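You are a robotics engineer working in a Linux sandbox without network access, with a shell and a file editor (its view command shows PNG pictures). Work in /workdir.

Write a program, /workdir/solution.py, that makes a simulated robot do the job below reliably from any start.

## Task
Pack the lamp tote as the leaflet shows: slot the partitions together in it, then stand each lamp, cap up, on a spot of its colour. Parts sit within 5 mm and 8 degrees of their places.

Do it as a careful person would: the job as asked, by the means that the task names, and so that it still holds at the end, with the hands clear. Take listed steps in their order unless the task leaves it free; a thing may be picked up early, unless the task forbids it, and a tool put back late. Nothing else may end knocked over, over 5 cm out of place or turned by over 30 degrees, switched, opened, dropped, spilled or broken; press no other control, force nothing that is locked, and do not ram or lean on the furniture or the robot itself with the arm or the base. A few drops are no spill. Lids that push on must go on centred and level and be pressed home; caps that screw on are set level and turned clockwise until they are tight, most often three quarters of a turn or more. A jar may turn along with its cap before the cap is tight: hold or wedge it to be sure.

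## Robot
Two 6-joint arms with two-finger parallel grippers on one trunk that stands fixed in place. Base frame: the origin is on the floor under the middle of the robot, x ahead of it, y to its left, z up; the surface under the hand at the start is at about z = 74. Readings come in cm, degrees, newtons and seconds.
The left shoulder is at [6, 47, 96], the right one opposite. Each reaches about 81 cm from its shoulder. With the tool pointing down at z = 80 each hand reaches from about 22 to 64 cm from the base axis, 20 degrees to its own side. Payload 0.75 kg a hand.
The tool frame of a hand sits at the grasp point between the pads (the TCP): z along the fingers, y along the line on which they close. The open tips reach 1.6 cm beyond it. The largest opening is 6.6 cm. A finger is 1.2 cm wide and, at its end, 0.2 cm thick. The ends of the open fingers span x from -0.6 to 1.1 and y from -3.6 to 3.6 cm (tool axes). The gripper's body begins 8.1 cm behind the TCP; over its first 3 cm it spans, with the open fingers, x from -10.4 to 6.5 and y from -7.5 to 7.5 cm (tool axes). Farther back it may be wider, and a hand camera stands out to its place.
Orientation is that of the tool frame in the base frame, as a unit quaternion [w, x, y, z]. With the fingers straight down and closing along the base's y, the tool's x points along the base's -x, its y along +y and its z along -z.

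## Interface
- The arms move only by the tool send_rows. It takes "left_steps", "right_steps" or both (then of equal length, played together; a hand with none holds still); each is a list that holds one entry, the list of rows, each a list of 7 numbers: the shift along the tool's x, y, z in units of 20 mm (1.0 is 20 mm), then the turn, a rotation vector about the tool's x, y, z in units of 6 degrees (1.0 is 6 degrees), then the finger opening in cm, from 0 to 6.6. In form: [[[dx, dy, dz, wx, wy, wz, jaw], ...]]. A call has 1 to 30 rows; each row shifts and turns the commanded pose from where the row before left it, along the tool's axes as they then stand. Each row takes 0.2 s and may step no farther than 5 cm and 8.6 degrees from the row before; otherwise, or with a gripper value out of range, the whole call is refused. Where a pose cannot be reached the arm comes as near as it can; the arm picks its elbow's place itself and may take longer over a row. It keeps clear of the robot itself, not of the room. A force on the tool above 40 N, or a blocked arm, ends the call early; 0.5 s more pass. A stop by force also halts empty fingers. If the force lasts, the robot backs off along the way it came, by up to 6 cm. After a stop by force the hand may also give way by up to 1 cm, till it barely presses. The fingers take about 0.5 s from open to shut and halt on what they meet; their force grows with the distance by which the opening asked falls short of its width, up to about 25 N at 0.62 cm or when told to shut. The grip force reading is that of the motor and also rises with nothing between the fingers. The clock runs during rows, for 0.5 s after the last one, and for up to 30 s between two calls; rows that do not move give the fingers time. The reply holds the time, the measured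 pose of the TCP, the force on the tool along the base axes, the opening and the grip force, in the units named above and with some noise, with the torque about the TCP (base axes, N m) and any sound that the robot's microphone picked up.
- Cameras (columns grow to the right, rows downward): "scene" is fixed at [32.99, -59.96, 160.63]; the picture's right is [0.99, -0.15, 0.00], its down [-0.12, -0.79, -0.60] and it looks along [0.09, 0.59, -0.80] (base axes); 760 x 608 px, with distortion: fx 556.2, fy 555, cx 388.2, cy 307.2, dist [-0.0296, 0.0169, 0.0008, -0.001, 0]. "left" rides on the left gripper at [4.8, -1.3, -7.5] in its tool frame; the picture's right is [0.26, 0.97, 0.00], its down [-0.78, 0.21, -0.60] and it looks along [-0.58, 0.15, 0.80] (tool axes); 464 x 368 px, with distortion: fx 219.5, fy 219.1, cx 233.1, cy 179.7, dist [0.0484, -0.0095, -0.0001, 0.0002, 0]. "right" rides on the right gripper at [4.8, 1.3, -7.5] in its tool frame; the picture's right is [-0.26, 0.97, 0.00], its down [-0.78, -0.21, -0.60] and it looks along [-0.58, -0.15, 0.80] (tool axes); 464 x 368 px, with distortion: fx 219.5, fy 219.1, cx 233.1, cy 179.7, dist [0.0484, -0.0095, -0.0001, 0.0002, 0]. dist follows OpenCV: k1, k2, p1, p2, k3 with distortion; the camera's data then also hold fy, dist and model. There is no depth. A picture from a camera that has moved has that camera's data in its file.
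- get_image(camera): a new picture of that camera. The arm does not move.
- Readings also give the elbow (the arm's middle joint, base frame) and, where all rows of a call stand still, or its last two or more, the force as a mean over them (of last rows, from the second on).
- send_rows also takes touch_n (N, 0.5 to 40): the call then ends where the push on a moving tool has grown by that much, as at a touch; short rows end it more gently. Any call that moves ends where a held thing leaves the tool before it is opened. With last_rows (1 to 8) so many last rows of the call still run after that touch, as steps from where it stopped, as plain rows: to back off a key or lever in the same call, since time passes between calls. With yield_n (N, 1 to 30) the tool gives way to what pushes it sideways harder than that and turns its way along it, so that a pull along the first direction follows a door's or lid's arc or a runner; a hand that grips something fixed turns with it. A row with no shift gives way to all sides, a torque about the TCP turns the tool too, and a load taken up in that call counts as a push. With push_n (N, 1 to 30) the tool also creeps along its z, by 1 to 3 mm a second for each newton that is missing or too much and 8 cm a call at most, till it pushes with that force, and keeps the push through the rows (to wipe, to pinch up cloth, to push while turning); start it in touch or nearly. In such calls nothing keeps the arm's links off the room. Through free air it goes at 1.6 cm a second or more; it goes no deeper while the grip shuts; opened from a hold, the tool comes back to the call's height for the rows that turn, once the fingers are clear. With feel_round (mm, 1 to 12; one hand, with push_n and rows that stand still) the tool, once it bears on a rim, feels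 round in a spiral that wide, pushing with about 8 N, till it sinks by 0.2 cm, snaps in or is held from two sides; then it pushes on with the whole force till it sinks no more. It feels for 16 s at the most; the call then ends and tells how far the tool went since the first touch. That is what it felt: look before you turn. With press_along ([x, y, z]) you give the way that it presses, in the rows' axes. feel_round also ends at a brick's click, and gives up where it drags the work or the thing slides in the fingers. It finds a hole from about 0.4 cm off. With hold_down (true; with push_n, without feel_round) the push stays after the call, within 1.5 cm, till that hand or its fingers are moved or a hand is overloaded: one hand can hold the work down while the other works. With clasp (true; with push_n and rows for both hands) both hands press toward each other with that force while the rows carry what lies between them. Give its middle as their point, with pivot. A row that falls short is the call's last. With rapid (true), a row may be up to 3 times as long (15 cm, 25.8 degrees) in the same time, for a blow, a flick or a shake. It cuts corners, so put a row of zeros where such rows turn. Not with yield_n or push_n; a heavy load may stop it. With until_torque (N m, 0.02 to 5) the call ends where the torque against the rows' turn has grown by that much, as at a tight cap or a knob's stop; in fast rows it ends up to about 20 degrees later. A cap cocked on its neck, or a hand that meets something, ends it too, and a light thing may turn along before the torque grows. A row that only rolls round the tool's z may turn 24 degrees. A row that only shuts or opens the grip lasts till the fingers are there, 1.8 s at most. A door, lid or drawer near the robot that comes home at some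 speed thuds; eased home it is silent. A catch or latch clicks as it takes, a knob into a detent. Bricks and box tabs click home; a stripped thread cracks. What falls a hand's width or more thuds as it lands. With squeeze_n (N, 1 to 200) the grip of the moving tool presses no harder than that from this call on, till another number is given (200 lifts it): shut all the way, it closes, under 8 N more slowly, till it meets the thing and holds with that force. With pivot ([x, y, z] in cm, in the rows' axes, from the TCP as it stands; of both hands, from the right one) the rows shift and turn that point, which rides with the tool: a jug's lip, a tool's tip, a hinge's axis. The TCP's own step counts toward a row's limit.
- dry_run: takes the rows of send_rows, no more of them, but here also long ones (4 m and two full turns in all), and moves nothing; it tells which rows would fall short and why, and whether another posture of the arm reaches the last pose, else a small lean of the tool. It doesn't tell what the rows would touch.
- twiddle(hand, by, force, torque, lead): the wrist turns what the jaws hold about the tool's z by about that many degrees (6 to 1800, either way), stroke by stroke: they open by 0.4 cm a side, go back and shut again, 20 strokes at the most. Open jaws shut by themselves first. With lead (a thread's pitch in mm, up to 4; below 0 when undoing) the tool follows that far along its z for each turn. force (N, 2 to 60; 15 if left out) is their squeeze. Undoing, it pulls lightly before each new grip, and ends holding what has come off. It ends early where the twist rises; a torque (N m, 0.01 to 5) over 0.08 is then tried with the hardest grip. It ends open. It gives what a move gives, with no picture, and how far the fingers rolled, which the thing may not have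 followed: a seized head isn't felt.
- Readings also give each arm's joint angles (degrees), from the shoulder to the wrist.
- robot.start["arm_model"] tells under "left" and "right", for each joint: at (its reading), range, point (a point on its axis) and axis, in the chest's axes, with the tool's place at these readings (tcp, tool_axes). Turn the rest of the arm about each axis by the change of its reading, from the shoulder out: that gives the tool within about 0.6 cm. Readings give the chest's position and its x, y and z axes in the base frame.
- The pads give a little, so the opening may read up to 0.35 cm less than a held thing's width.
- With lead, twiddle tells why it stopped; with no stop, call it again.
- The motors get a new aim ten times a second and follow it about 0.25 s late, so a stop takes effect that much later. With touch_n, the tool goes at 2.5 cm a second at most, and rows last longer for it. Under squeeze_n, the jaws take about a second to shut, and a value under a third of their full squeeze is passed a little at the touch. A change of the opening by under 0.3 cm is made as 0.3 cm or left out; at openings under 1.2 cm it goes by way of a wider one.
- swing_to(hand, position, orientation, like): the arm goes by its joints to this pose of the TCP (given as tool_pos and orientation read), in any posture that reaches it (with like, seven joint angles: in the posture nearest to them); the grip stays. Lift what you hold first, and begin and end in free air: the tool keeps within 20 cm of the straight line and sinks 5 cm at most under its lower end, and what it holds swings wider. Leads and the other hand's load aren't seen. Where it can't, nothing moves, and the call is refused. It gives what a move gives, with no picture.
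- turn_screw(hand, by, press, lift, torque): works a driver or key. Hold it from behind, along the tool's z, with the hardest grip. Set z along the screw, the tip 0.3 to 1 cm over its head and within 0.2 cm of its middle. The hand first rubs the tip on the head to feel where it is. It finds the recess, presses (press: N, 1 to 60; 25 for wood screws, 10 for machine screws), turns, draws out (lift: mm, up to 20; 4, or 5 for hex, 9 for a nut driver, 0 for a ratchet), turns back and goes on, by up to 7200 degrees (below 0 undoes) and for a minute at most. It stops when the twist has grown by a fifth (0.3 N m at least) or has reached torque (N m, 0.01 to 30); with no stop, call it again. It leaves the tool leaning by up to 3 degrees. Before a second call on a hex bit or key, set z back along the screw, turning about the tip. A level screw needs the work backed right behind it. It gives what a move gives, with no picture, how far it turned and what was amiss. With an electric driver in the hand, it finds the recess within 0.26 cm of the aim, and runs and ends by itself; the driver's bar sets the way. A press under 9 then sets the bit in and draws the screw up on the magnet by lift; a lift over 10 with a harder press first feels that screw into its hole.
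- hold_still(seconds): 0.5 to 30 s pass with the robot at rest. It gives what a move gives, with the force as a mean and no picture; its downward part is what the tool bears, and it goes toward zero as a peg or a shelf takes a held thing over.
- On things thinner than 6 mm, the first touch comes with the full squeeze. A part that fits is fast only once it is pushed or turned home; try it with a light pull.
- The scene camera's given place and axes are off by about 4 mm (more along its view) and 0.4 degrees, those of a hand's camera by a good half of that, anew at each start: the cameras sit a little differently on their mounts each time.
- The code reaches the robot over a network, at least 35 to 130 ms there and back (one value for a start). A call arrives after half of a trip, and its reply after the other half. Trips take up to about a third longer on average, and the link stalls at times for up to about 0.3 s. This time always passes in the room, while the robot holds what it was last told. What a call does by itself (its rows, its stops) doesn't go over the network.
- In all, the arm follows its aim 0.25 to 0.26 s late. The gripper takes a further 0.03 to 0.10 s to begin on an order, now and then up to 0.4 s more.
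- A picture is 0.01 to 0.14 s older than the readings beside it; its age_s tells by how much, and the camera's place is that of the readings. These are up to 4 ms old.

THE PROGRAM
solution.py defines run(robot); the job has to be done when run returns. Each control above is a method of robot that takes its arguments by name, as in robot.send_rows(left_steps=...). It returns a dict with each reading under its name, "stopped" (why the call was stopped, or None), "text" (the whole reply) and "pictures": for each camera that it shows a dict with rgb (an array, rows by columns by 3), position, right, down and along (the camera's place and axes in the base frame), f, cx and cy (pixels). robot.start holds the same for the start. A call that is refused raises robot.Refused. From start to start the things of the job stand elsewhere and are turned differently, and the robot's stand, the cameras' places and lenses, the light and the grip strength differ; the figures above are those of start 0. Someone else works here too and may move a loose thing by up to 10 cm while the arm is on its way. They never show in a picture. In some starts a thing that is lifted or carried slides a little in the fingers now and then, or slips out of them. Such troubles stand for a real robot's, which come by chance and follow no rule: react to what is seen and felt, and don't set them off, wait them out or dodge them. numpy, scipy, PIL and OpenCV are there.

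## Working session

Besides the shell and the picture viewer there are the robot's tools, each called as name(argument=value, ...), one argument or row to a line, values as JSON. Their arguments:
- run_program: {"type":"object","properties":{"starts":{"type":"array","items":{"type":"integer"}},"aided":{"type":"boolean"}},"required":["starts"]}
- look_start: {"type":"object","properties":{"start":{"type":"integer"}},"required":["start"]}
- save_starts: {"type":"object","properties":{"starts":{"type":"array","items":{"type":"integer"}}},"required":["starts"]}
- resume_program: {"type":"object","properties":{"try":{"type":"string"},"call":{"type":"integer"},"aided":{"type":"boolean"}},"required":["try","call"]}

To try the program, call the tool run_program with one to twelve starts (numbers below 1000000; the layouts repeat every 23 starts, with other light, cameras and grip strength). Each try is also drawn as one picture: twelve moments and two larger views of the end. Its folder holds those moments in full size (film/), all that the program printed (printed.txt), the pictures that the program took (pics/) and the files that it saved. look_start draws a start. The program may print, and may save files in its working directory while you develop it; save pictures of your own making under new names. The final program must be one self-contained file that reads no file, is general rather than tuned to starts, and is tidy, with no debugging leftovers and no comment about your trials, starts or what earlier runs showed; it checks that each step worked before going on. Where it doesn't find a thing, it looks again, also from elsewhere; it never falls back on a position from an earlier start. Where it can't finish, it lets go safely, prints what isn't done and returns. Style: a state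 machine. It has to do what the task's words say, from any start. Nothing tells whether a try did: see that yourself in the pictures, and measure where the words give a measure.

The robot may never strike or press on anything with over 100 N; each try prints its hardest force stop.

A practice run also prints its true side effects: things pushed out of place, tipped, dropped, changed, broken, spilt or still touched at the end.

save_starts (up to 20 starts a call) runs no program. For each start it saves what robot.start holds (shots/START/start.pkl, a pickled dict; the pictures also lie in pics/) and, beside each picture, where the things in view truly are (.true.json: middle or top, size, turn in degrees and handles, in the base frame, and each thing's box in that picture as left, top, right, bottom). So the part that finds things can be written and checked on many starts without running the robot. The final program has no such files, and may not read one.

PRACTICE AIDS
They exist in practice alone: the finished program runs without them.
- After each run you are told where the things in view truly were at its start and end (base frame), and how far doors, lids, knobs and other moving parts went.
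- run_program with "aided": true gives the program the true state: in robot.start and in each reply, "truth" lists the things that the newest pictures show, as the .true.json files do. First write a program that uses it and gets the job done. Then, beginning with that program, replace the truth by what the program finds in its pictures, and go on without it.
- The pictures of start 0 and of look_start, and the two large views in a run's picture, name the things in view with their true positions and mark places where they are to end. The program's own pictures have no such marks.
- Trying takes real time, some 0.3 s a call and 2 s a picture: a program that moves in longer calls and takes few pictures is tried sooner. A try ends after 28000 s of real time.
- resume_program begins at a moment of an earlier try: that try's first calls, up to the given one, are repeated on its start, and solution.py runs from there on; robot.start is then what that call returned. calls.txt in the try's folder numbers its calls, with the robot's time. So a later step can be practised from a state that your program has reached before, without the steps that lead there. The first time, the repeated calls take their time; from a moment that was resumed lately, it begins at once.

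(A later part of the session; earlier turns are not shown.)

```bash
cd /workdir && cat src/i_eyes.py
```

```text
# ---------------------------------------------------------------- looking

TABLE = grid(np.arange(18, 82, 0.8), np.arange(-62, 62, 0.8))


def on_table(turn, shift):
    """The doubt of a thing that rests on the table."""
    return spread(np.array([0.02, 0.02, turn]), np.array([shift, shift, 0.01]))


class Looker(Mover):
    """Finds the things in the cameras' pictures and keeps track of them."""

    def __init__(self, robot):
        super().__init__(robot)
        self.gains = {}
        self.tote_jumps = 0
        self.mat = np.zeros(len(TABLE), bool)

    def picture(self, camera):
        view = View(self.robot.get_image(camera=camera)['pictures'][camera], self.gains.get(camera))
        self.gains[camera], view.side = view.gain, camera
        return view

    def snap(self, arm):
        """A view from the arm's camera, placed by the calibration, with the robot masked out."""
        view, other = self.picture(arm.side), self.other(arm)
        arm.q = view.q = self.rig.motors_of(arm.side, view.T, arm.q)
        view.T, view.doubt = self.rig.camera(arm.side, view.q), spread(0.15, 0.06)
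        view.block_fingers(arm.T, arm.width, 5)
        view.block_fingers(other.T, other.width, 3)
        view.block_balls(self.balls(other, other.q, hand_balls(other.width))[FINGER_BALLS:])
        return view

    def overview(self):
        view = self.picture('scene')
        for arm in self.arms:
            view.block_balls(self.balls(arm, arm.q, hand_balls(arm.width)))
        return view

    def look(self, arm, wary=False):
        """Take a view, bring all that it shows up to date, and return it."""
        view = self.snap(arm)
        self.track_tote(view)
        self.review(view, wary)
        return view

    def contents(self, base):
        return [thing for thing in self.resting() if thing.base is base]

    def body(self, thing):
        """The thing together with what stands in it."""
        inside = [(t.shape, t.T) for t in self.contents(thing)]
        return Group([(thing.shape, np.eye(4))] + inside) if inside else thing.shape

    def screens(self, without=()):
        """Boxes that hide what lies behind them."""
        return [STAND] + [b for thing in self.things if thing not in without
                          for b in thing.shape.boxes(self.where(thing))]

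    def vacated(self, view, thing):
        """Whether the view shows bare mat where the thing should be."""
        P = apply(self.where(thing), np.vstack([M for kind, M in thing.shape.marks() if kind != 'mat']))
        mat, seen = view.lookup(view.kind('mat'), view.project(P))
        seen &= ~hidden(view.T[:3, 3], P, self.screens([thing] + self.contents(thing)))
        return seen.sum() >= 4 and mat[seen].mean() > 0.5

    def places(self, view, centre=None, radius=0.0, yaws=(0,), thin=1):
        """Places (x, y, yaw) on the table that lie in the view, within the radius of centre if given."""
        xy = TABLE[(np.rint((TABLE - TABLE[0]) / 0.8) % thin == 0).all(1)]
        if centre is not None:
            xy = xy[np.linalg.norm(xy - centre[:2], axis=1) < radius]
        else:
            xy = xy[view.sees(np.c_[xy, np.full(len(xy), TABLE_Z + 2)])]
        if view.side != 'scene':
            xy = xy[np.linalg.norm(xy - view.T[:2, 3], axis=1) < 48]
        return np.c_[np.repeat(xy, len(yaws), 0), np.tile(yaws, len(xy))]

    def sightings(self, view, body, places, count, screens, cov=on_table(3, 1), rest=np.eye(4), marks=None):
        """Fits of the body, posed by rest, from those places at which its marks show best."""
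        marks = [(kind, apply(rest, M)) for kind, M in marks or body.marks()]
        for T, score in propose(view, marks, places, count, 2.0) if len(places) else []:
            if score > 0.45:
                fit = Fit([view], body, T @ rest, cov, screens, True)
                if fit.share > 0.3:
                    yield Fit([view], body, fit.T, cov / 4, screens, True)

    def track_tote(self, view):
        """Fit the tote, seeking it if it is not in its place, and learn from it.

        Tell whether it was found; None if the view shows too little of its place to say.
        """
        def expected():
            return self.rig.tote_in(view)

        known = self.tote in self.things
        screens, cov = self.screens([self.tote]), self.rig.doubt(expected)
        fit = Fit([view], TOTE, self.rig.tote, cov + on_table(0.7, 0.2), screens)
        if known and not self.tote.doubted:
            slight = fit.hits < 50 and (fit.seen < 25 or fit.share > 0.7)
            if slight or distance(view.T, fit.T) > 48:
                return None
        if not known or not fit.good(0.75, 50):
            yaws = flat_of(self.rig.tote)[2] + np.arange(-45, 46, 3) * DEG if known else np.arange(0, 360, 4) * DEG
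            places = self.places(view, self.rig.tote[:3, 3], 13 if known else 26, yaws, 1 if known else 2)
            rough = on_table(2.5, 0.8) + cov * min(1.0, 0.8 / max(cov[5, 5], 1e-3))
            for T, _ in propose(view, self.body(self.tote).marks(), places, 3, 1.5):
                rival = Fit([view], TOTE, T, rough, screens)
                if rival.hits * rival.share > 1.1 * fit.hits * fit.share:
                    fit = rival
        if not fit.good(0.62, 50):
            return None if known and fit.good(0.5, 50) and distance(fit.T, self.rig.tote) < 0.4 else False
        off = twist_between(self.rig.tote, fit.T)
        if not known:
            self.rig.put_tote(fit.T)
            self.things.append(self.tote)
        elif off @ np.linalg.solve(cov + fit.doubt, off) > 5.5 ** 2:
            self.rig.put_tote(twisted(self.rig.tote, off * [0, 0, 1, 1, 1, 0]), 1.0, 3.0)
            self.tote_jumps += 1
        self.rig.learn(expected, fit)
        self.tote.doubted = False
        view.T = self.rig.camera(view.side, view.q)
        return True

    def refit(self, view, thing):
        """Fit a thing on the table close to its known place; None if too little of it is in sight."""
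        screens = self.screens([thing] + self.contents(thing))
        fit = Fit([view], self.body(thing), thing.T, thing.cov + on_table(0.6, 0.2), screens, True)
        if fit.seen < 30 or fit.hits < 25 and fit.share > 0.4:
            return None
        if fit.good():
            if np.trace(fit.doubt[3:, 3:]) < 3 * np.trace(thing.cov[3:, 3:]) + 0.01 or distance(fit.T, thing.T) > 0.4:
                thing.T, thing.cov = fit.T, fit.doubt
        return fit.good()

    def review(self, view, wary=False):
        """Check the things on the table against the view, and add those that it newly shows.

        A lamp is given up once its place is seen bare or, when wary, once it does not fit there.
        """
        mat, seen = view.lookup(view.kind('mat'), view.project(np.c_[TABLE, np.full(len(TABLE), TABLE_Z)]))
        self.mat |= seen & (mat > 0.7) & (TABLE[:, 0] < view.T[0, 3] + 8) | (TABLE[:, 0] > 32) & seen & (mat > 0.7)
        view.confirms, view.denies = [], []
        for thing in self.contents(None):
            if thing is not self.tote:
                found = self.refit(view, thing)
                if thing.shape in HOLDERS and (found is False or thing.doubted):
                    found = self.seek_holder(view, thing)
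                if found:
                    thing.doubted = False
                    view.confirms.append(thing)
                elif thing.shape in LAMPS and (wary and found is False or self.vacated(view, thing)):
                    self.things.remove(thing)
                    view.denies.append(thing)
                elif found is False:
                    view.denies.append(thing)
        shapes = [thing.shape for thing in self.things]
        if LEAFLET not in shapes:
            self.seek_leaflet(view)
        for holder in HOLDERS:
            if holder not in shapes:
                self.add_holder(view, holder)
        self.seek_lamps(view)

    def seek_leaflet(self, view):
        places = self.places(view, np.array([72, 0]), 32, np.arange(-32, 33, 4) * DEG, 2)
        places = places[places[:, 0] > 56]
        for fit in self.sightings(view, LEAFLET, places, 1, self.screens()):
            if fit.good(0.7, 30) and np.linalg.eigvalsh(fit.info[3:5, 3:5])[0] > 3:
                self.things.append(Thing(LEAFLET, fit.T, cov=fit.doubt))

    def best_holder(self, view, body, places, screens):
        fits = [fit for fit in self.sightings(view, body, places, 5, screens) if fit.good(0.55, 60)]
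        return max(fits, key=lambda fit: fit.merit, default=None)

    def add_holder(self, view, holder):
        body = Group([(holder, np.eye(4))] + [(holder.plate, seat) for seat in holder.seats])
        places = self.places(view, yaws=np.arange(0, 180, 5) * DEG)
        card, _ = view.lookup(view.kind('card'), view.project(np.c_[places[:, :2], np.full(len(places), TABLE_Z + 1)]))
        fit = self.best_holder(view, body, places[card > 0.3], self.screens())
        if fit is not None and fit.hits > 80:
            thing = Thing(holder, fit.T, cov=fit.doubt)
            self.things += [thing] + [Thing(holder.plate, seat, thing) for seat in holder.seats]
            view.confirms.append(thing)

    def seek_holder(self, view, thing):
        places = self.places(view, thing.T[:3, 3], 13, flat_of(thing.T)[2] + np.arange(-45, 46, 5) * DEG)
        fit = self.best_holder(view, self.body(thing), places, self.screens([thing] + self.contents(thing)))
        if fit is not None:
            thing.T, thing.cov = fit.T, fit.doubt
        return fit is not None

    def seek_lamps(self, view):
        places = self.places(view)
        places = places[self.space(0).gaps(np.c_[places[:, :2], np.tile([TABLE_Z + 1, 1.2], (len(places), 1))]) > 0]
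        for lamp in LAMPS:
            for fit in self.sightings(view, lamp, places, 3, self.screens()):
                free = self.space(0).gaps(np.array([np.r_[fit.T[:3, 3] + UP, 1.2]]))[0] > 0
                if free and fit.good(0.58, 30):
                    self.things.append(Thing(lamp, fit.T, cov=fit.doubt))
                    view.confirms.append(self.things[-1])

    def tumbled(self, view, lamp):
        """Fits of a lamp that is not yet known, in any posture, on the table or on the tote; the best first."""
        fits, screens, space = [], self.screens(), self.space(0)
        everywhere = self.places(view, yaws=np.arange(0, 360, 20) * DEG)
        for places, height in ((everywhere, 0), (everywhere[self.over_tote(everywhere)], 4.3)):
            glass = np.c_[places[:, :2], np.tile([TABLE_Z + height + 2.3, 1.0], (len(places), 1))]
            paint, _ = view.lookup(view.kind(COLOURS[lamp.colour]), view.project(glass[:, :3]))
            places = places[paint > 0.4][space.gaps(glass[paint > 0.4]) > 0]
            for tilt in (20, 45, 70, lamp.LYING):
                fits += self.sightings(view, lamp, places, 3, screens, spread(9, 0.6),
                                       shifted(lamp.fallen(tilt), height * UP), lamp.side_marks())
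        fits = [fit for fit in fits if fit.good(0.48, 26) and self.has_room(lamp, fit.T)]
        return sorted(fits, key=lambda fit: -fit.merit)

    def over_tote(self, P):
        return (abs(apply(inv(self.rig.tote), P)[..., :2]) < TOTE.HALF).all(-1)

    def has_room(self, lamp, T):
        """Whether a lamp in this pose would be clear of the known things and of the table."""
        return self.space().gaps(moved_balls(T, lamp.balls())).min() > -1.2

    def add_lamp(self, views, lamp, guesses):
        """Add a lamp in the posture on which several views agree, if there is one."""
        guesses = guesses + [fit.T for view in views for fit in self.tumbled(view, lamp)[:2]]
        fits = [Fit(views, lamp, T, spread(5, 0.5), self.screens(), True) for T in guesses]
        fit = max((fit for fit in fits if self.has_room(lamp, fit.T)), key=lambda fit: fit.merit, default=None)
        if fit is not None and fit.good(0.45, 55):
            T, cov, in_tote = fit.T, fit.doubt, self.over_tote(apply(fit.T, 1.6 * UP))
            ground = TABLE_Z + TOTE.FLOOR * in_tote
            if abs(lamp.lowest(T) - ground) < 0.7:
                T = shifted(T, (ground - lamp.lowest(T)) * UP)
                T = Fit(views, lamp, T, spread(np.array([1, 1, 2]), np.array([0.2, 0.2, 0.03])), self.screens(), True).T
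                if T[2, 2] > np.cos(9 * DEG):
                    T, cov = flat_pose(*apply(T, 5 * UP)[:2], 0, ground), on_table(1, 0.2)
            self.things.append(Thing(lamp, inv(self.rig.tote) @ T, self.tote) if in_tote else Thing(lamp, T, cov=cov))

    def reseat_plates(self, view):
        """Add the partitions that stand in a holder's seat which was thought empty."""
        for holder in (thing for thing in view.confirms if thing.shape in HOLDERS):
            for seat in holder.shape.seats:
                if all(abs(thing.T[1, 3] - seat[1, 3]) > 1 for thing in self.contents(holder)):
                    thing = Thing(holder.shape.plate, seat, holder)
                    if self.fit_seated(view, thing):
                        self.things.append(thing)

    def fit_seated(self, view, thing):
        """Fit a partition in its holder, along which it can slide; None if too little of it is in sight."""
        T = self.where(thing)
        cov = seen_from(T, spread(np.array([0.5, 0.3, 0.3]), np.array([0.4, 0.05, 0.03])), T[:3, 3])
        fit = Fit([view], thing.shape, T, cov, self.screens([thing]))
        if fit.good(0.55, 20):
            thing.T = thing.T @ pose(None, (inv(T) @ fit.T)[:3, 3] * [1, 0, 0])
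        return fit.good(0.55, 20) if fit.seen >= 25 else None

    def fit_load(self, arm, views, margin=1.06):
        """Find how the load sits in the fingers; a far slide has to fit better, by the margin, than a slight one."""
        arm.check_load()
        T, pads, screens = self.where(arm.load), arm.T @ pose(None, PAD * UP), self.screens([arm.load])

        def attempt(slack, slide=0.0):
            cov = spread(np.array([0.8, 2.5 * slack, 0.8]), np.array([0.2 * slack, 0.06, 0.25 * slack]))
            return Fit(views, arm.load.shape, shifted(T, slide * UP), seen_from(pads, cov, T[:3, 3]), screens)

        near, far = attempt(1), attempt(3)
        if len(views) > 1 and not (near.good() or far.good()):
            far = max(far, attempt(3, -1.5), attempt(3, 1.5), key=lambda fit: fit.hits)
        fit = far if far.hits > margin * near.hits + 2 else near
        if fit.good(0.5, 24):
            arm.hold = inv(arm.T) @ fit.T

    def recheck(self, views):
        """Measure anew how the things in the tote stand; return those whose places look empty."""
        gone = []
        for thing in self.contents(self.tote):
            T, screens = self.where(thing), self.screens([thing])
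            fit = Fit(views, thing.shape, T, spread(np.array([0.3, 0.3, 1.5]), np.array([0.15, 0.15, 0.03])), screens)
            if fit.share < 0.5:
                loose = Fit(views, thing.shape, T, spread(5, 0.5), screens)
                fit = loose if loose.good(0.6, 2 * fit.hits + 10) else fit
            if fit.good(0.42, 25):
                thing.T = inv(self.rig.tote) @ fit.T
            elif fit.seen > 60 and fit.share < 0.25:
                gone.append(thing)
        return gone
```

View /workdir/runs/023_start1000/film.png

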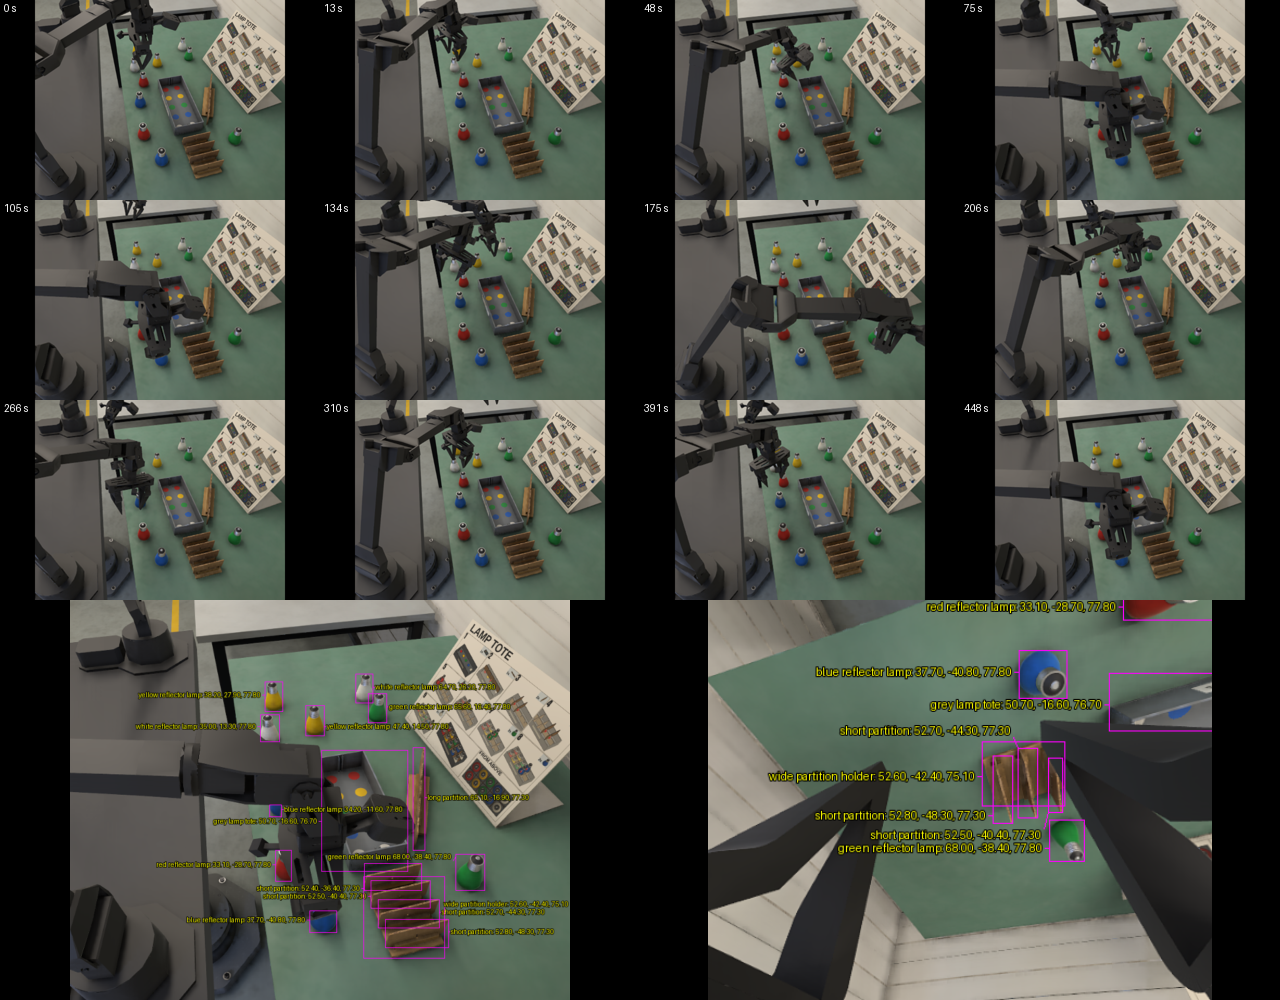

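View /workdir/runs/023_start1008/film.png

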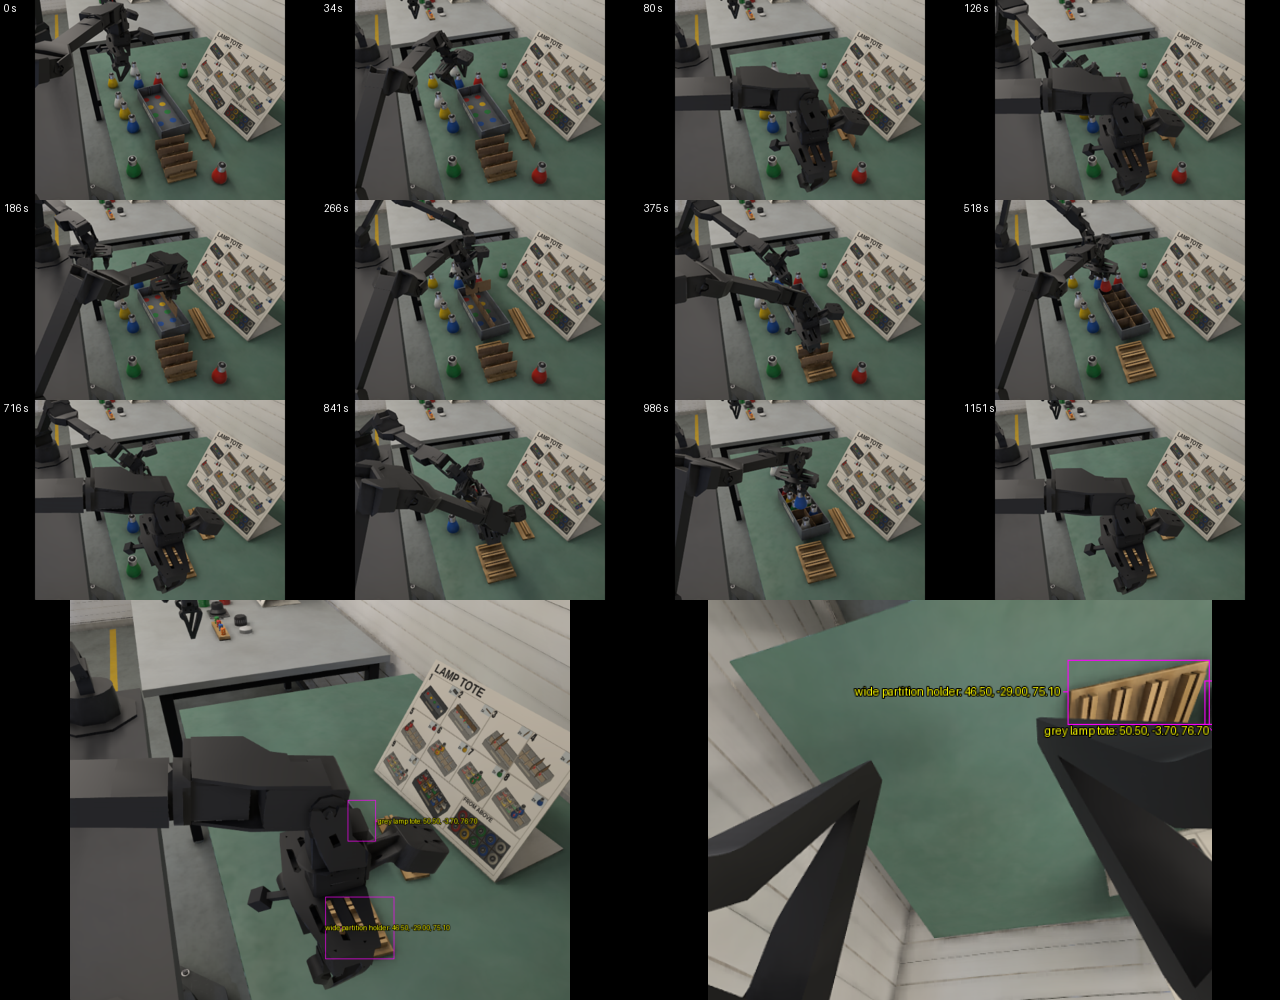

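```bash
cd /workdir && cat src/k_job.py
```

```text
# ---------------------------------------------------------------- the job

class Goal:
    """A place in the tote and the kind of thing that belongs there."""

    def __init__(self, shape, x, y=0.0, yaw=0.0):
        self.shape, self.T = shape, flat_pose(x, y, yaw, TOTE.FLOOR)

    def error(self, T):
        """How far off a pose in the tote's frame is, in cm and in degrees."""
        off = inv(self.T) @ T
        middle = self.shape.HEIGHT / 2 * UP
        if self.shape.round:
            turn = np.arccos(np.clip(off[2, 2], -1, 1))
        else:
            turn = min(np.linalg.norm(rotvec((off @ turn)[:3, :3])) for turn in self.shape.TURNS)
        return np.linalg.norm(apply(off, middle) - middle), turn / DEG

    def met_by(self, T, shift):
        return bool((np.array(self.error(T)) < (shift, 8.0)).all())


TOLERANCE = 0.5
STEPS = [[Goal(LONG, 0)]]
STEPS += [[Goal(SHORT, PITCH * x, yaw=np.pi / 2) for x in pair] for pair in ((-1.5, -0.5), (0.5, 1.5))]
STEPS += [[Goal(lamp, *TOTE.spot(lamp.colour, row)[:2]) for row in (-1, 1)] for lamp in LAMPS]
GOALS = [goal for step in STEPS for goal in step]
# Where on the table the looking begins, and the spots from which the cameras cover the rest of it.
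MIDDLE = (42, -4)
SWEEP = [(36, 34), (36, -34), (60, -34), (60, 34), (30, 8), (30, -10), (62, 0), (26, 28), (26, -30), (44, 50),
         (44, -52), (26, 48), (26, -48), (70, -48), (70, 46)]


class Job(Planner):
    """The state machine.  Each state is a method that returns the next state."""

    MAX_TROUBLES = 6

    def __init__(self, robot):
        super().__init__(robot)
        self.thing = self.goal = self.take = self.put = self.onward = self.tow_by = None
        self.hint = np.array(MIDDLE)
        self.shun = []
        self.calibrated = False
        self.troubles = self.corrections = 0

    def execute(self):
        state = self.calibrate
        while state is not None:
            try:
                state = state()
            except (Trouble, self.robot.Refused) as trouble:
                print('Trouble in %s: %s' % (state.__name__, trouble))
                self.troubles += 1
                hopeless = self.troubles > self.MAX_TROUBLES + 1
                state = None if state == self.finish else self.finish if hopeless else self.recover
        left = [goal.shape.name for goal in GOALS if self.occupant(goal, TOLERANCE) is None]
        print('Not done: ' + ', '.join(left) if left else 'The tote is packed.')

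    # What is where

    @property
    def carrier(self):
        return next((arm for arm in self.arms if arm.load is not None), None)

    @property
    def giving_up(self):
        return self.troubles >= self.MAX_TROUBLES

    def occupant(self, goal, shift=None):
        """The thing that sits in a place; a good margin is asked for, less so with each correction made."""
        shift = shift or TOLERANCE - 0.08 + 0.03 * self.corrections
        return next((t for t in self.contents(self.tote) if t.shape is goal.shape and goal.met_by(t.T, shift)), None)

    def open_goals(self):
        """The places still to be filled in the first step that is not done."""
        steps = ([goal for goal in step if self.occupant(goal) is None] for step in STEPS)
        return next((goals for goals in steps if goals), [])

    def unpacked(self, shape):
        """The things of a kind that are to be dealt with next: those astray in the tote before any other."""
        packed = [self.occupant(goal) for goal in GOALS]
        things = [thing for thing in self.resting() if thing.shape is shape and thing not in packed]
        return [thing for thing in things if thing.base is self.tote] or things

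    def missing(self):
        """The kinds of which fewer are known than the job needs."""
        needed = [TOTE, LEAFLET] + [goal.shape for goal in GOALS]
        known = [thing.shape for thing in self.things if not thing.doubted and not (thing.base and thing.base.doubted)]
        return {shape for shape in needed if known.count(shape) < needed.count(shape)}

    def doubt(self, thing):
        """Give up on where a thing was thought to be, and note where to start looking for it."""
        self.hint = self.where(thing)[:2, 3]
        if thing.shape in LAMPS:
            self.things = [t for t in self.things if t is not thing]
        else:
            (thing.base or thing).doubted = True
        raise Trouble('the %s is not seen in its place' % thing.shape.name)

    # Ways of looking

    def go_and_see(self, arm, target, distances, cost, keep_out=()):
        """Take the arm to the best vantage that it can get to; tell whether there was one."""
        arm.jaw = OPEN
        for q in itertools.islice(self.vantages(arm, target, distances, cost, keep_out), 4):
            corners = self.route(arm, q)
            if corners is not None:
                self.run(arm, corners)
                return True
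        return False

    def visit(self, target, distances, cost):
        """Bring the nearer free arm to a vantage of the target; return that arm, if any."""
        for arm in sorted(self.arms, key=lambda arm: np.linalg.norm(arm.chain.shoulder - target)):
            for _ in range(2 if arm.load is None else 0):
                if self.go_and_see(arm, target, distances, cost):
                    return arm
                self.park(self.other(arm))
        return None

    def look_down_on(self, xy, wary=False):
        arm = self.visit(np.r_[xy, TABLE_Z + 2], (28, 34, 40), lambda sight, far: 3 * sight[2] + 0.05 * far)
        return arm and self.look(arm, wary)

    def circle(self, targets):
        """Close views, one of each target, from directions that differ."""
        views, sights = [], []
        for target in targets:
            arm = self.visit(target, (18, 23, 29), lambda sight, far: 3 * sight[2] + 0.08 * far + sum(
                3 * ramp(sight @ other, 0.85, 1) for other in sights))
            if arm is not None:
                views.append(self.snap(arm))
                self.track_tote(views[-1])
                sights.append(unit(target - views[-1].T[:3, 3]))
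        for view in views:
            view.T = self.rig.camera(view.side, view.q)
        return views

    def examine(self, view, found):
        """Look closely at the lamps that a search has found, and at what may be a fallen one."""
        self.things = [thing for thing in self.things if thing not in found]
        if self.missing() & {LONG, SHORT}:
            self.reseat_plates(view)
        for lamp in (lamp for lamp in LAMPS if lamp in self.missing()):
            guesses = [thing.T for thing in found if thing.shape is lamp]
            guesses += [fit.T for fit in self.tumbled(view, lamp)[:3]]
            if guesses:
                self.add_lamp(self.circle([apply(guesses[0], 3 * UP)] * 3), lamp, guesses)

    def telling_vantages(self, arm):
        """Vantages of the tote, those that would teach the calibration most first."""
        def gain(q):
            eye = self.rig.camera(arm.side, q)
            doubt = self.rig.doubt(lambda: eye @ inv(self.rig.camera(arm.side, q)) @ self.rig.tote)
            return -np.linalg.slogdet(doubt)[1]

        options = self.vantages(arm, self.rig.tote[:3, 3] + 2 * UP, (19, 25),
                                lambda sight, _: 3 * self.rng.random() + 5 * (sight[2] > -0.6))
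        return sorted(itertools.islice(options, 25), key=gain)

    def calibrate_arm(self, arm):
        """Show the tote to the arm's camera from several postures; tell whether all views agreed."""
        self.park(self.other(arm))
        jumps, views = self.tote_jumps, 0
        for offset in ((0, 0), (0, 12), (0, -12), (10, 0), (-8, 0)):
            self.go_and_see(arm, self.rig.tote[:3, 3] + [*offset, 2], (28, 32), lambda sight, _: 3 * sight[2])
            if self.track_tote(self.snap(arm)):
                break
        for _ in range(10):
            corners = next(filter(None, (self.route(arm, q) for q in self.telling_vantages(arm))), None)
            if corners is not None:
                self.run(arm, corners)
                views += bool(self.track_tote(self.snap(arm)))
            if views == 6:
                break
        return views == 6 and jumps == self.tote_jumps

    def watch(self, arm, helper, margin=1.06):
        """Look at the tote and the load, also with the helper's camera; return the views."""
        views = [self.snap(eye) for eye in (helper, arm) if eye is not None]
        found = [self.track_tote(view) for view in views]
        if False in found and True not in found:
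            self.doubt(self.tote)
        for view in views:
            view.T = self.rig.camera(view.side, view.q)
        if arm.load is not None:
            self.fit_load(arm, views, margin)
        return views

    def post_helper(self, arm, place, column):
        """Bring the other camera to face a load that goes to this place; return its arm, if it got there."""
        helper, hand = self.other(arm), self.hand(arm)
        target, across = apply(place, [0, 0, 5.5]), (place @ inv(arm.hold))[:3, 1]
        if arm.load.shape is LONG:
            target += 6 * place[:3, 0] * np.sign((helper.chain.shoulder - target) @ place[:3, 0])
        keep_out = np.vstack([self.balls(arm, q, hand) for q in column[::3]]) + [0, 0, 0, 1.0]

        def cost(sight, far):
            return -4 * abs(sight @ across) + 4 * abs(sight[2] + 0.65) + 0.08 * far

        return helper if self.go_and_see(helper, target, (18, 23, 29), cost, keep_out) else None

    # Ways of moving

    def pass_through(self, arm, poses, learn=True):
        path = [self.rig.motors(arm.side, T) for T in poses]
        if any(q is None for q in path):
            raise Trouble('the place is beyond the %s arm' % arm.side)
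        if not arm.follow(path, learn):
            raise Trouble('the %s arm was stopped: %s' % (arm.side, arm.stopped))

    def glide(self, arm, T, step=0.8, learn=True):
        """Take the tool straight to the pose T."""
        start = arm.T
        way = twist_between(start, T)
        n = max(1, int(np.ceil(arm.miss(T) / step)))
        self.pass_through(arm, [twisted(start, way * (k + 1) / n) for k in range(n)], learn)

    def column_at(self, arm, T, depth):
        column = self.column(arm, T, self.hand(arm), depth)
        if column is None:
            raise Trouble('the place is beyond the %s arm' % arm.side)
        return column

    def rise(self, arm, depth):
        """Go up to the travel level, plumb for as much of this depth as the arm can."""
        start, hand = arm.T, self.hand(arm)
        depth = min(depth, self.ascent(arm, start, hand, 0.3)[-1][2, 3] - start[2, 3])
        depth = next((d for d in (depth, depth / 2) if self.column(arm, start, hand, d, -0.3)), 0.3)
        self.pass_through(arm, [shifted(start, 0.3 * UP)] + self.ascent(arm, start, hand, depth)[1:])

    def let_go(self, arm, base, place, depth):
        """Open the hand over a load that has come to rest at about this place, and rise."""
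        thing = arm.load
        T = shifted(place, (self.where(thing) - place)[:3, 3] * [1, 1, 0])
        arm.grip(max(thing.shape.jaw(T) - 0.4, arm.width + 0.9))
        arm.load = None
        thing.base, thing.cov = base, on_table(2, 0.2)
        thing.T = T if base is None else inv(self.where(base)) @ T
        self.rise(arm, depth)

    def lower(self, arm, place):
        """Lower the load to a pose; tell whether it got there."""
        T = place @ inv(arm.hold)
        T = shifted(T, -arm.load.shape.DRIFT * unit(self.wrist(arm, T) * [1, 1, 0]))
        self.glide(arm, T, 0.6, False)
        if arm.T[2, 3] - T[2, 3] > 0.3:
            self.glide(arm, shifted(T, -0.4 * UP), 0.6, False)
        return arm.T[2, 3] - T[2, 3] < 0.35

    # The states

    def calibrate(self):
        self.rig.put_tote(flat_pose(*MIDDLE, 0))
        self.seek_leaflet(self.overview())
        self.calibrated = all(self.calibrate_arm(arm) for arm in self.arms[::-1])
        if self.calibrated:
            return self.survey
        self.rig.forget()
        self.things = [thing for thing in self.things if thing is not self.tote]
        raise Trouble('the views of the tote do not agree')

    def survey(self):
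        for k, xy in enumerate(SWEEP):
            if k >= 5 and not self.missing():
                break
            self.look_down_on(xy)
        return self.search if self.missing() else self.choose

    def choose(self):
        goals = self.open_goals()
        if not goals or self.giving_up:
            return self.finish if goals else self.inspect
        things, self.tow_by = self.unpacked(goals[0].shape), None
        if not things:
            raise Trouble('no %s is known' % goals[0].shape.name)
        self.corrections += things[0].base is self.tote
        for slack in (1.0, 0.3):
            targets = {goal: self.sites(things[0], self.rig.tote @ goal.T, self.tote, slack) for goal in goals}
            sources = {thing: self.sites(thing, self.where(thing), thing.base, slack) for thing in things}
            plans = {(thing, goal): self.direct(sources[thing], targets[goal]) for thing in things for goal in goals}
            if min(cost for cost, _ in plans.values()) > DETOUR_COST + 2:
                self.find_clearings()
                for thing, goal in plans:
                    detour = self.indirect(thing, sources[thing], targets[goal])
                    plans[thing, goal] = min(plans[thing, goal], detour, key=first)
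                    if detour[0] < DETOUR_COST + 5:
                        break

            def total(pair):
                rest = [min(plans[later][0], 8) for later in plans if not set(later) & set(pair)]
                return plans[pair][0] + 1.05 * min(rest, default=0)

            self.thing, self.goal = min(plans, key=total)
            self.take = plans[self.thing, self.goal][1]
            if self.take is not None:
                return self.fetch
        for self.thing in things:
            if self.thing.base is not None and self.thing.base.shape in HOLDERS:
                self.take, self.tow_by = self.towing(self.thing)
                if self.take is not None:
                    return self.fetch
        self.shun = [T[:2, 3] for T in [self.where(things[0]), self.rig.tote @ goals[0].T]]
        self.goal, (self.thing, self.take) = None, self.obstacle(self.shun)
        if self.take is None:
            raise Trouble('no grip is found for the %s' % goals[0].shape.name)
        self.troubles += 0.5
        return self.fetch

    def sight(self, arm, thing, take, close):
        """Look at a thing that is about to be taken; the tool's pose for it, or None if the plan no longer fits."""
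        before, seen = self.where(thing), thing.base or thing
        view = self.look(arm)
        if thing.base is self.tote:
            self.recheck([view])
        elif seen in view.denies or close and seen not in view.confirms:
            self.doubt(thing)
        elif thing.base is not None:
            self.fit_seated(view, thing)
        site = Site(self, arm, thing, self.where(thing), thing.base, 0)
        T = site.place @ take.turn @ take.grip
        return T if distance(before, site.place) < 1.0 and np.isfinite(site.crowding(T, take.grip)) else None

    def fetch(self):
        thing, take, arm = self.thing, self.take, self.take.arm
        arm.jaw = jaw = thing.shape.jaw(self.where(thing))
        self.travel(arm, self.column_at(arm, self.where(thing) @ take.turn @ take.grip, take.depth))
        T = self.sight(arm, thing, take, False)
        if T is not None:
            self.pass_through(arm, self.ascent(arm, T, self.hand(arm), take.depth)[:3:-1] + [shifted(T, 3 * UP)])
            T = self.sight(arm, thing, take, True)
        if T is None:
            self.rise(arm, 0.3)
            return self.choose
        arm.settle(shifted(T, 3 * UP), 0.2)
        self.glide(arm, T)
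        arm.settle(T, 0.3, 4)
        if arm.miss(T) > 0.5 or not arm.take(thing, T, take.grip):
            arm.grip(jaw)
            raise Trouble('the fingers did not get hold of the %s' % thing.shape.name)
        if self.tow_by is not None:
            return self.tow
        self.rise(arm, take.depth)
        arm.check_load()
        if thing.shape.round:
            self.fit_load(arm, [self.snap(arm)])
        return self.carry

    def tow(self):
        arm, thing, holder = self.carrier, self.thing, self.thing.base
        holder.T, holder.cov = twisted(holder.T, self.tow_by), on_table(2, 0.5)
        upright = pose(turn_z(flat_of(self.take.turn)[2]))
        arm.load = None
        self.glide(arm, holder.T @ thing.T @ upright @ self.take.grip, 0.4, False)
        arm.grip(thing.shape.JAW + 0.6)
        self.rise(arm, TABLE_DEPTH)
        self.look(arm)
        return self.choose

    def carry(self):
        arm, thing = self.carrier, self.thing
        grip = inv(arm.hold)
        if self.goal is None or self.giving_up:
            self.find_clearings(self.shun)
            self.onward = self.aside(arm, thing, grip)
            if self.onward is None:
                raise Trouble('no room is found for the %s' % thing.shape.name)
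            return self.set_down
        place = self.rig.tote @ self.goal.T
        self.put = Site(self, arm, thing, place, self.tote, 0.15).access(grip)
        if self.put is not None and self.put.cost < DETOUR_COST + 1:
            return self.insert
        self.find_clearings()
        for lying, slack in itertools.product((False, True)[:1 + thing.shape.round], (1.0, 0.3)):
            targets = self.sites(thing, place, self.tote, slack)
            self.onward = self.relay(arm, thing, grip, targets, lying) if thing.shape.round else \
                self.pass_on(arm, thing, targets)
            if self.put is not None and (self.onward is None or self.onward[0] > self.put.cost - 1.5):
                return self.insert
            if self.onward is not None:
                return self.set_down if thing.shape.round else self.hand_over
        raise Trouble('no way on is found for the %s' % thing.shape.name)

    def set_down(self):
        arm = self.carrier
        _, place, put = self.onward
        place = place @ put.turn
        self.travel(arm, self.column_at(arm, place @ inv(arm.hold), put.depth))
        view = self.look(arm)
        self.fit_load(arm, [view])
        if self.space(0).gaps(moved_balls(place, self.thing.shape.balls())).min() < 0.5:
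            return self.carry
        column = self.column_at(arm, place @ inv(arm.hold), put.depth)
        self.pass_through(arm, [self.rig.tool(arm.side, q) for q in column[:0:-1]])
        if not self.lower(arm, shifted(place, -0.05 * UP)):
            raise Trouble('the %s does not come down on the table' % self.thing.shape.name)
        self.let_go(arm, None, place, put.depth)
        self.look(arm)
        return self.choose

    def hand_over(self):
        giver, thing = self.carrier, self.thing
        taker = self.other(giver)
        grip, place = self.onward[2:]
        self.travel(giver, [self.solve(giver, place @ inv(giver.hold))])
        taker.jaw = thing.shape.JAW
        self.run(taker, self.route(taker, self.solve(taker, place @ grip @ self.BACK_OFF)))
        self.fit_load(giver, [self.snap(giver), self.snap(taker)])
        if self.hands_apart(thing.shape, inv(giver.hold), grip) < 0.5:
            return self.carry
        T = self.where(thing) @ grip
        taker.settle(T @ self.BACK_OFF, 0.2)
        self.glide(taker, T)
        taker.settle(T, 0.12, 4)
        if taker.miss(T) > 0.5 or not taker.take(thing, T, grip):
            taker.grip(thing.shape.JAW)
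            self.glide(taker, T @ self.BACK_OFF)
            raise Trouble('the other hand did not get hold of the %s' % thing.shape.name)
        giver.grip(thing.shape.JAW)
        giver.load = None
        self.glide(giver, giver.T @ self.BACK_OFF)
        self.fit_load(taker, [self.snap(giver), self.snap(taker)])
        self.park(giver)
        return self.carry

    def insert(self):
        arm, thing, local = self.carrier, self.thing, self.goal.T @ self.put.turn
        planned = self.rig.tote @ local
        column = self.column_at(arm, planned @ inv(arm.hold), TOTE_DEPTH)
        self.travel(arm, column)
        helper = self.post_helper(arm, planned, column)
        self.watch(arm, helper)
        place = self.rig.tote @ local
        site = Site(self, arm, thing, place, self.tote, 0)
        if distance(planned, place) > 1.0 or not np.isfinite(site.crowding(place @ inv(arm.hold), inv(arm.hold))):
            return self.carry
        stages = thing.shape.entry(inv(arm.hold))
        self.glide(arm, place @ stages[0][0] @ inv(arm.hold))
        arm.settle(place @ stages[0][0] @ inv(arm.hold))
        for stage, check in stages[1:]:
            through = self.lower(arm, self.rig.tote @ local @ stage)
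            if through and check:
                self.rig.loosen_tote(0.1, 0.4)
                self.watch(arm, helper, 1.5)
                P = thing.shape.balls()[:, :3]
                off = (apply(inv(self.rig.tote @ local @ stage) @ self.where(thing), P) - P)[P[:, 2] < 5]
                through = max(abs(off[:, :2]).max(), off[:, 2].max()) < 0.55
            if not through:
                self.rig.loosen_tote(0.2, 1.0)
                raise Trouble('the %s does not go in' % thing.shape.name)
        self.let_go(arm, self.tote, self.rig.tote @ local, TOTE_DEPTH)
        self.rig.loosen_tote(0.1, 0.4)
        self.recheck(self.watch(arm, helper))
        self.troubles *= self.occupant(self.goal) is None
        return self.choose

    def inspect(self):
        for thing in self.recheck(self.circle([apply(self.rig.tote, [x, 0, 6]) for x in (-4, -9, 4, 9)])):
            if thing.shape.round:
                self.doubt(thing)
        return self.choose if self.open_goals() else self.finish

    def recover(self):
        for arm in self.arms:
            arm.sync()
            if arm.load is not None and not arm.holds():
                self.hint = self.where(arm.load)[:2, 3]
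                self.things.remove(arm.load)
                arm.load = None
            if arm.load is None and arm.width < SHORT.JAW - 0.5:
                arm.grip(SHORT.JAW)
            self.rise(arm, TOTE_DEPTH)
        return self.resume

    def resume(self):
        if self.giving_up:
            return self.finish if self.carrier is None else self.carry
        if not self.calibrated:
            return self.calibrate
        return self.search if self.missing() else self.choose if self.carrier is None else self.carry

    def search(self):
        around = [self.hint + 11 * heading(a)[:2] for a in np.arange(4) * np.pi / 2]
        for xy in [self.hint, None] + around + SWEEP:
            known = list(self.things)
            view = self.overview() if xy is None else self.look_down_on(xy, True)
            if xy is None:
                self.review(view)
            if view is not None:
                self.examine(view, [thing for thing in self.things if thing not in known and thing.shape.round])
            if not self.missing():
                return self.resume
        self.troubles += self.MAX_TROUBLES / 2 - 1
        raise Trouble('not found: ' + ', '.join(shape.name for shape in self.missing()))

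    def finish(self):
        for arm in self.arms:
            self.rise(arm, 1.0)
        for arm in self.arms:
            self.park(arm)


def run(robot):
    Job(robot).execute()
```

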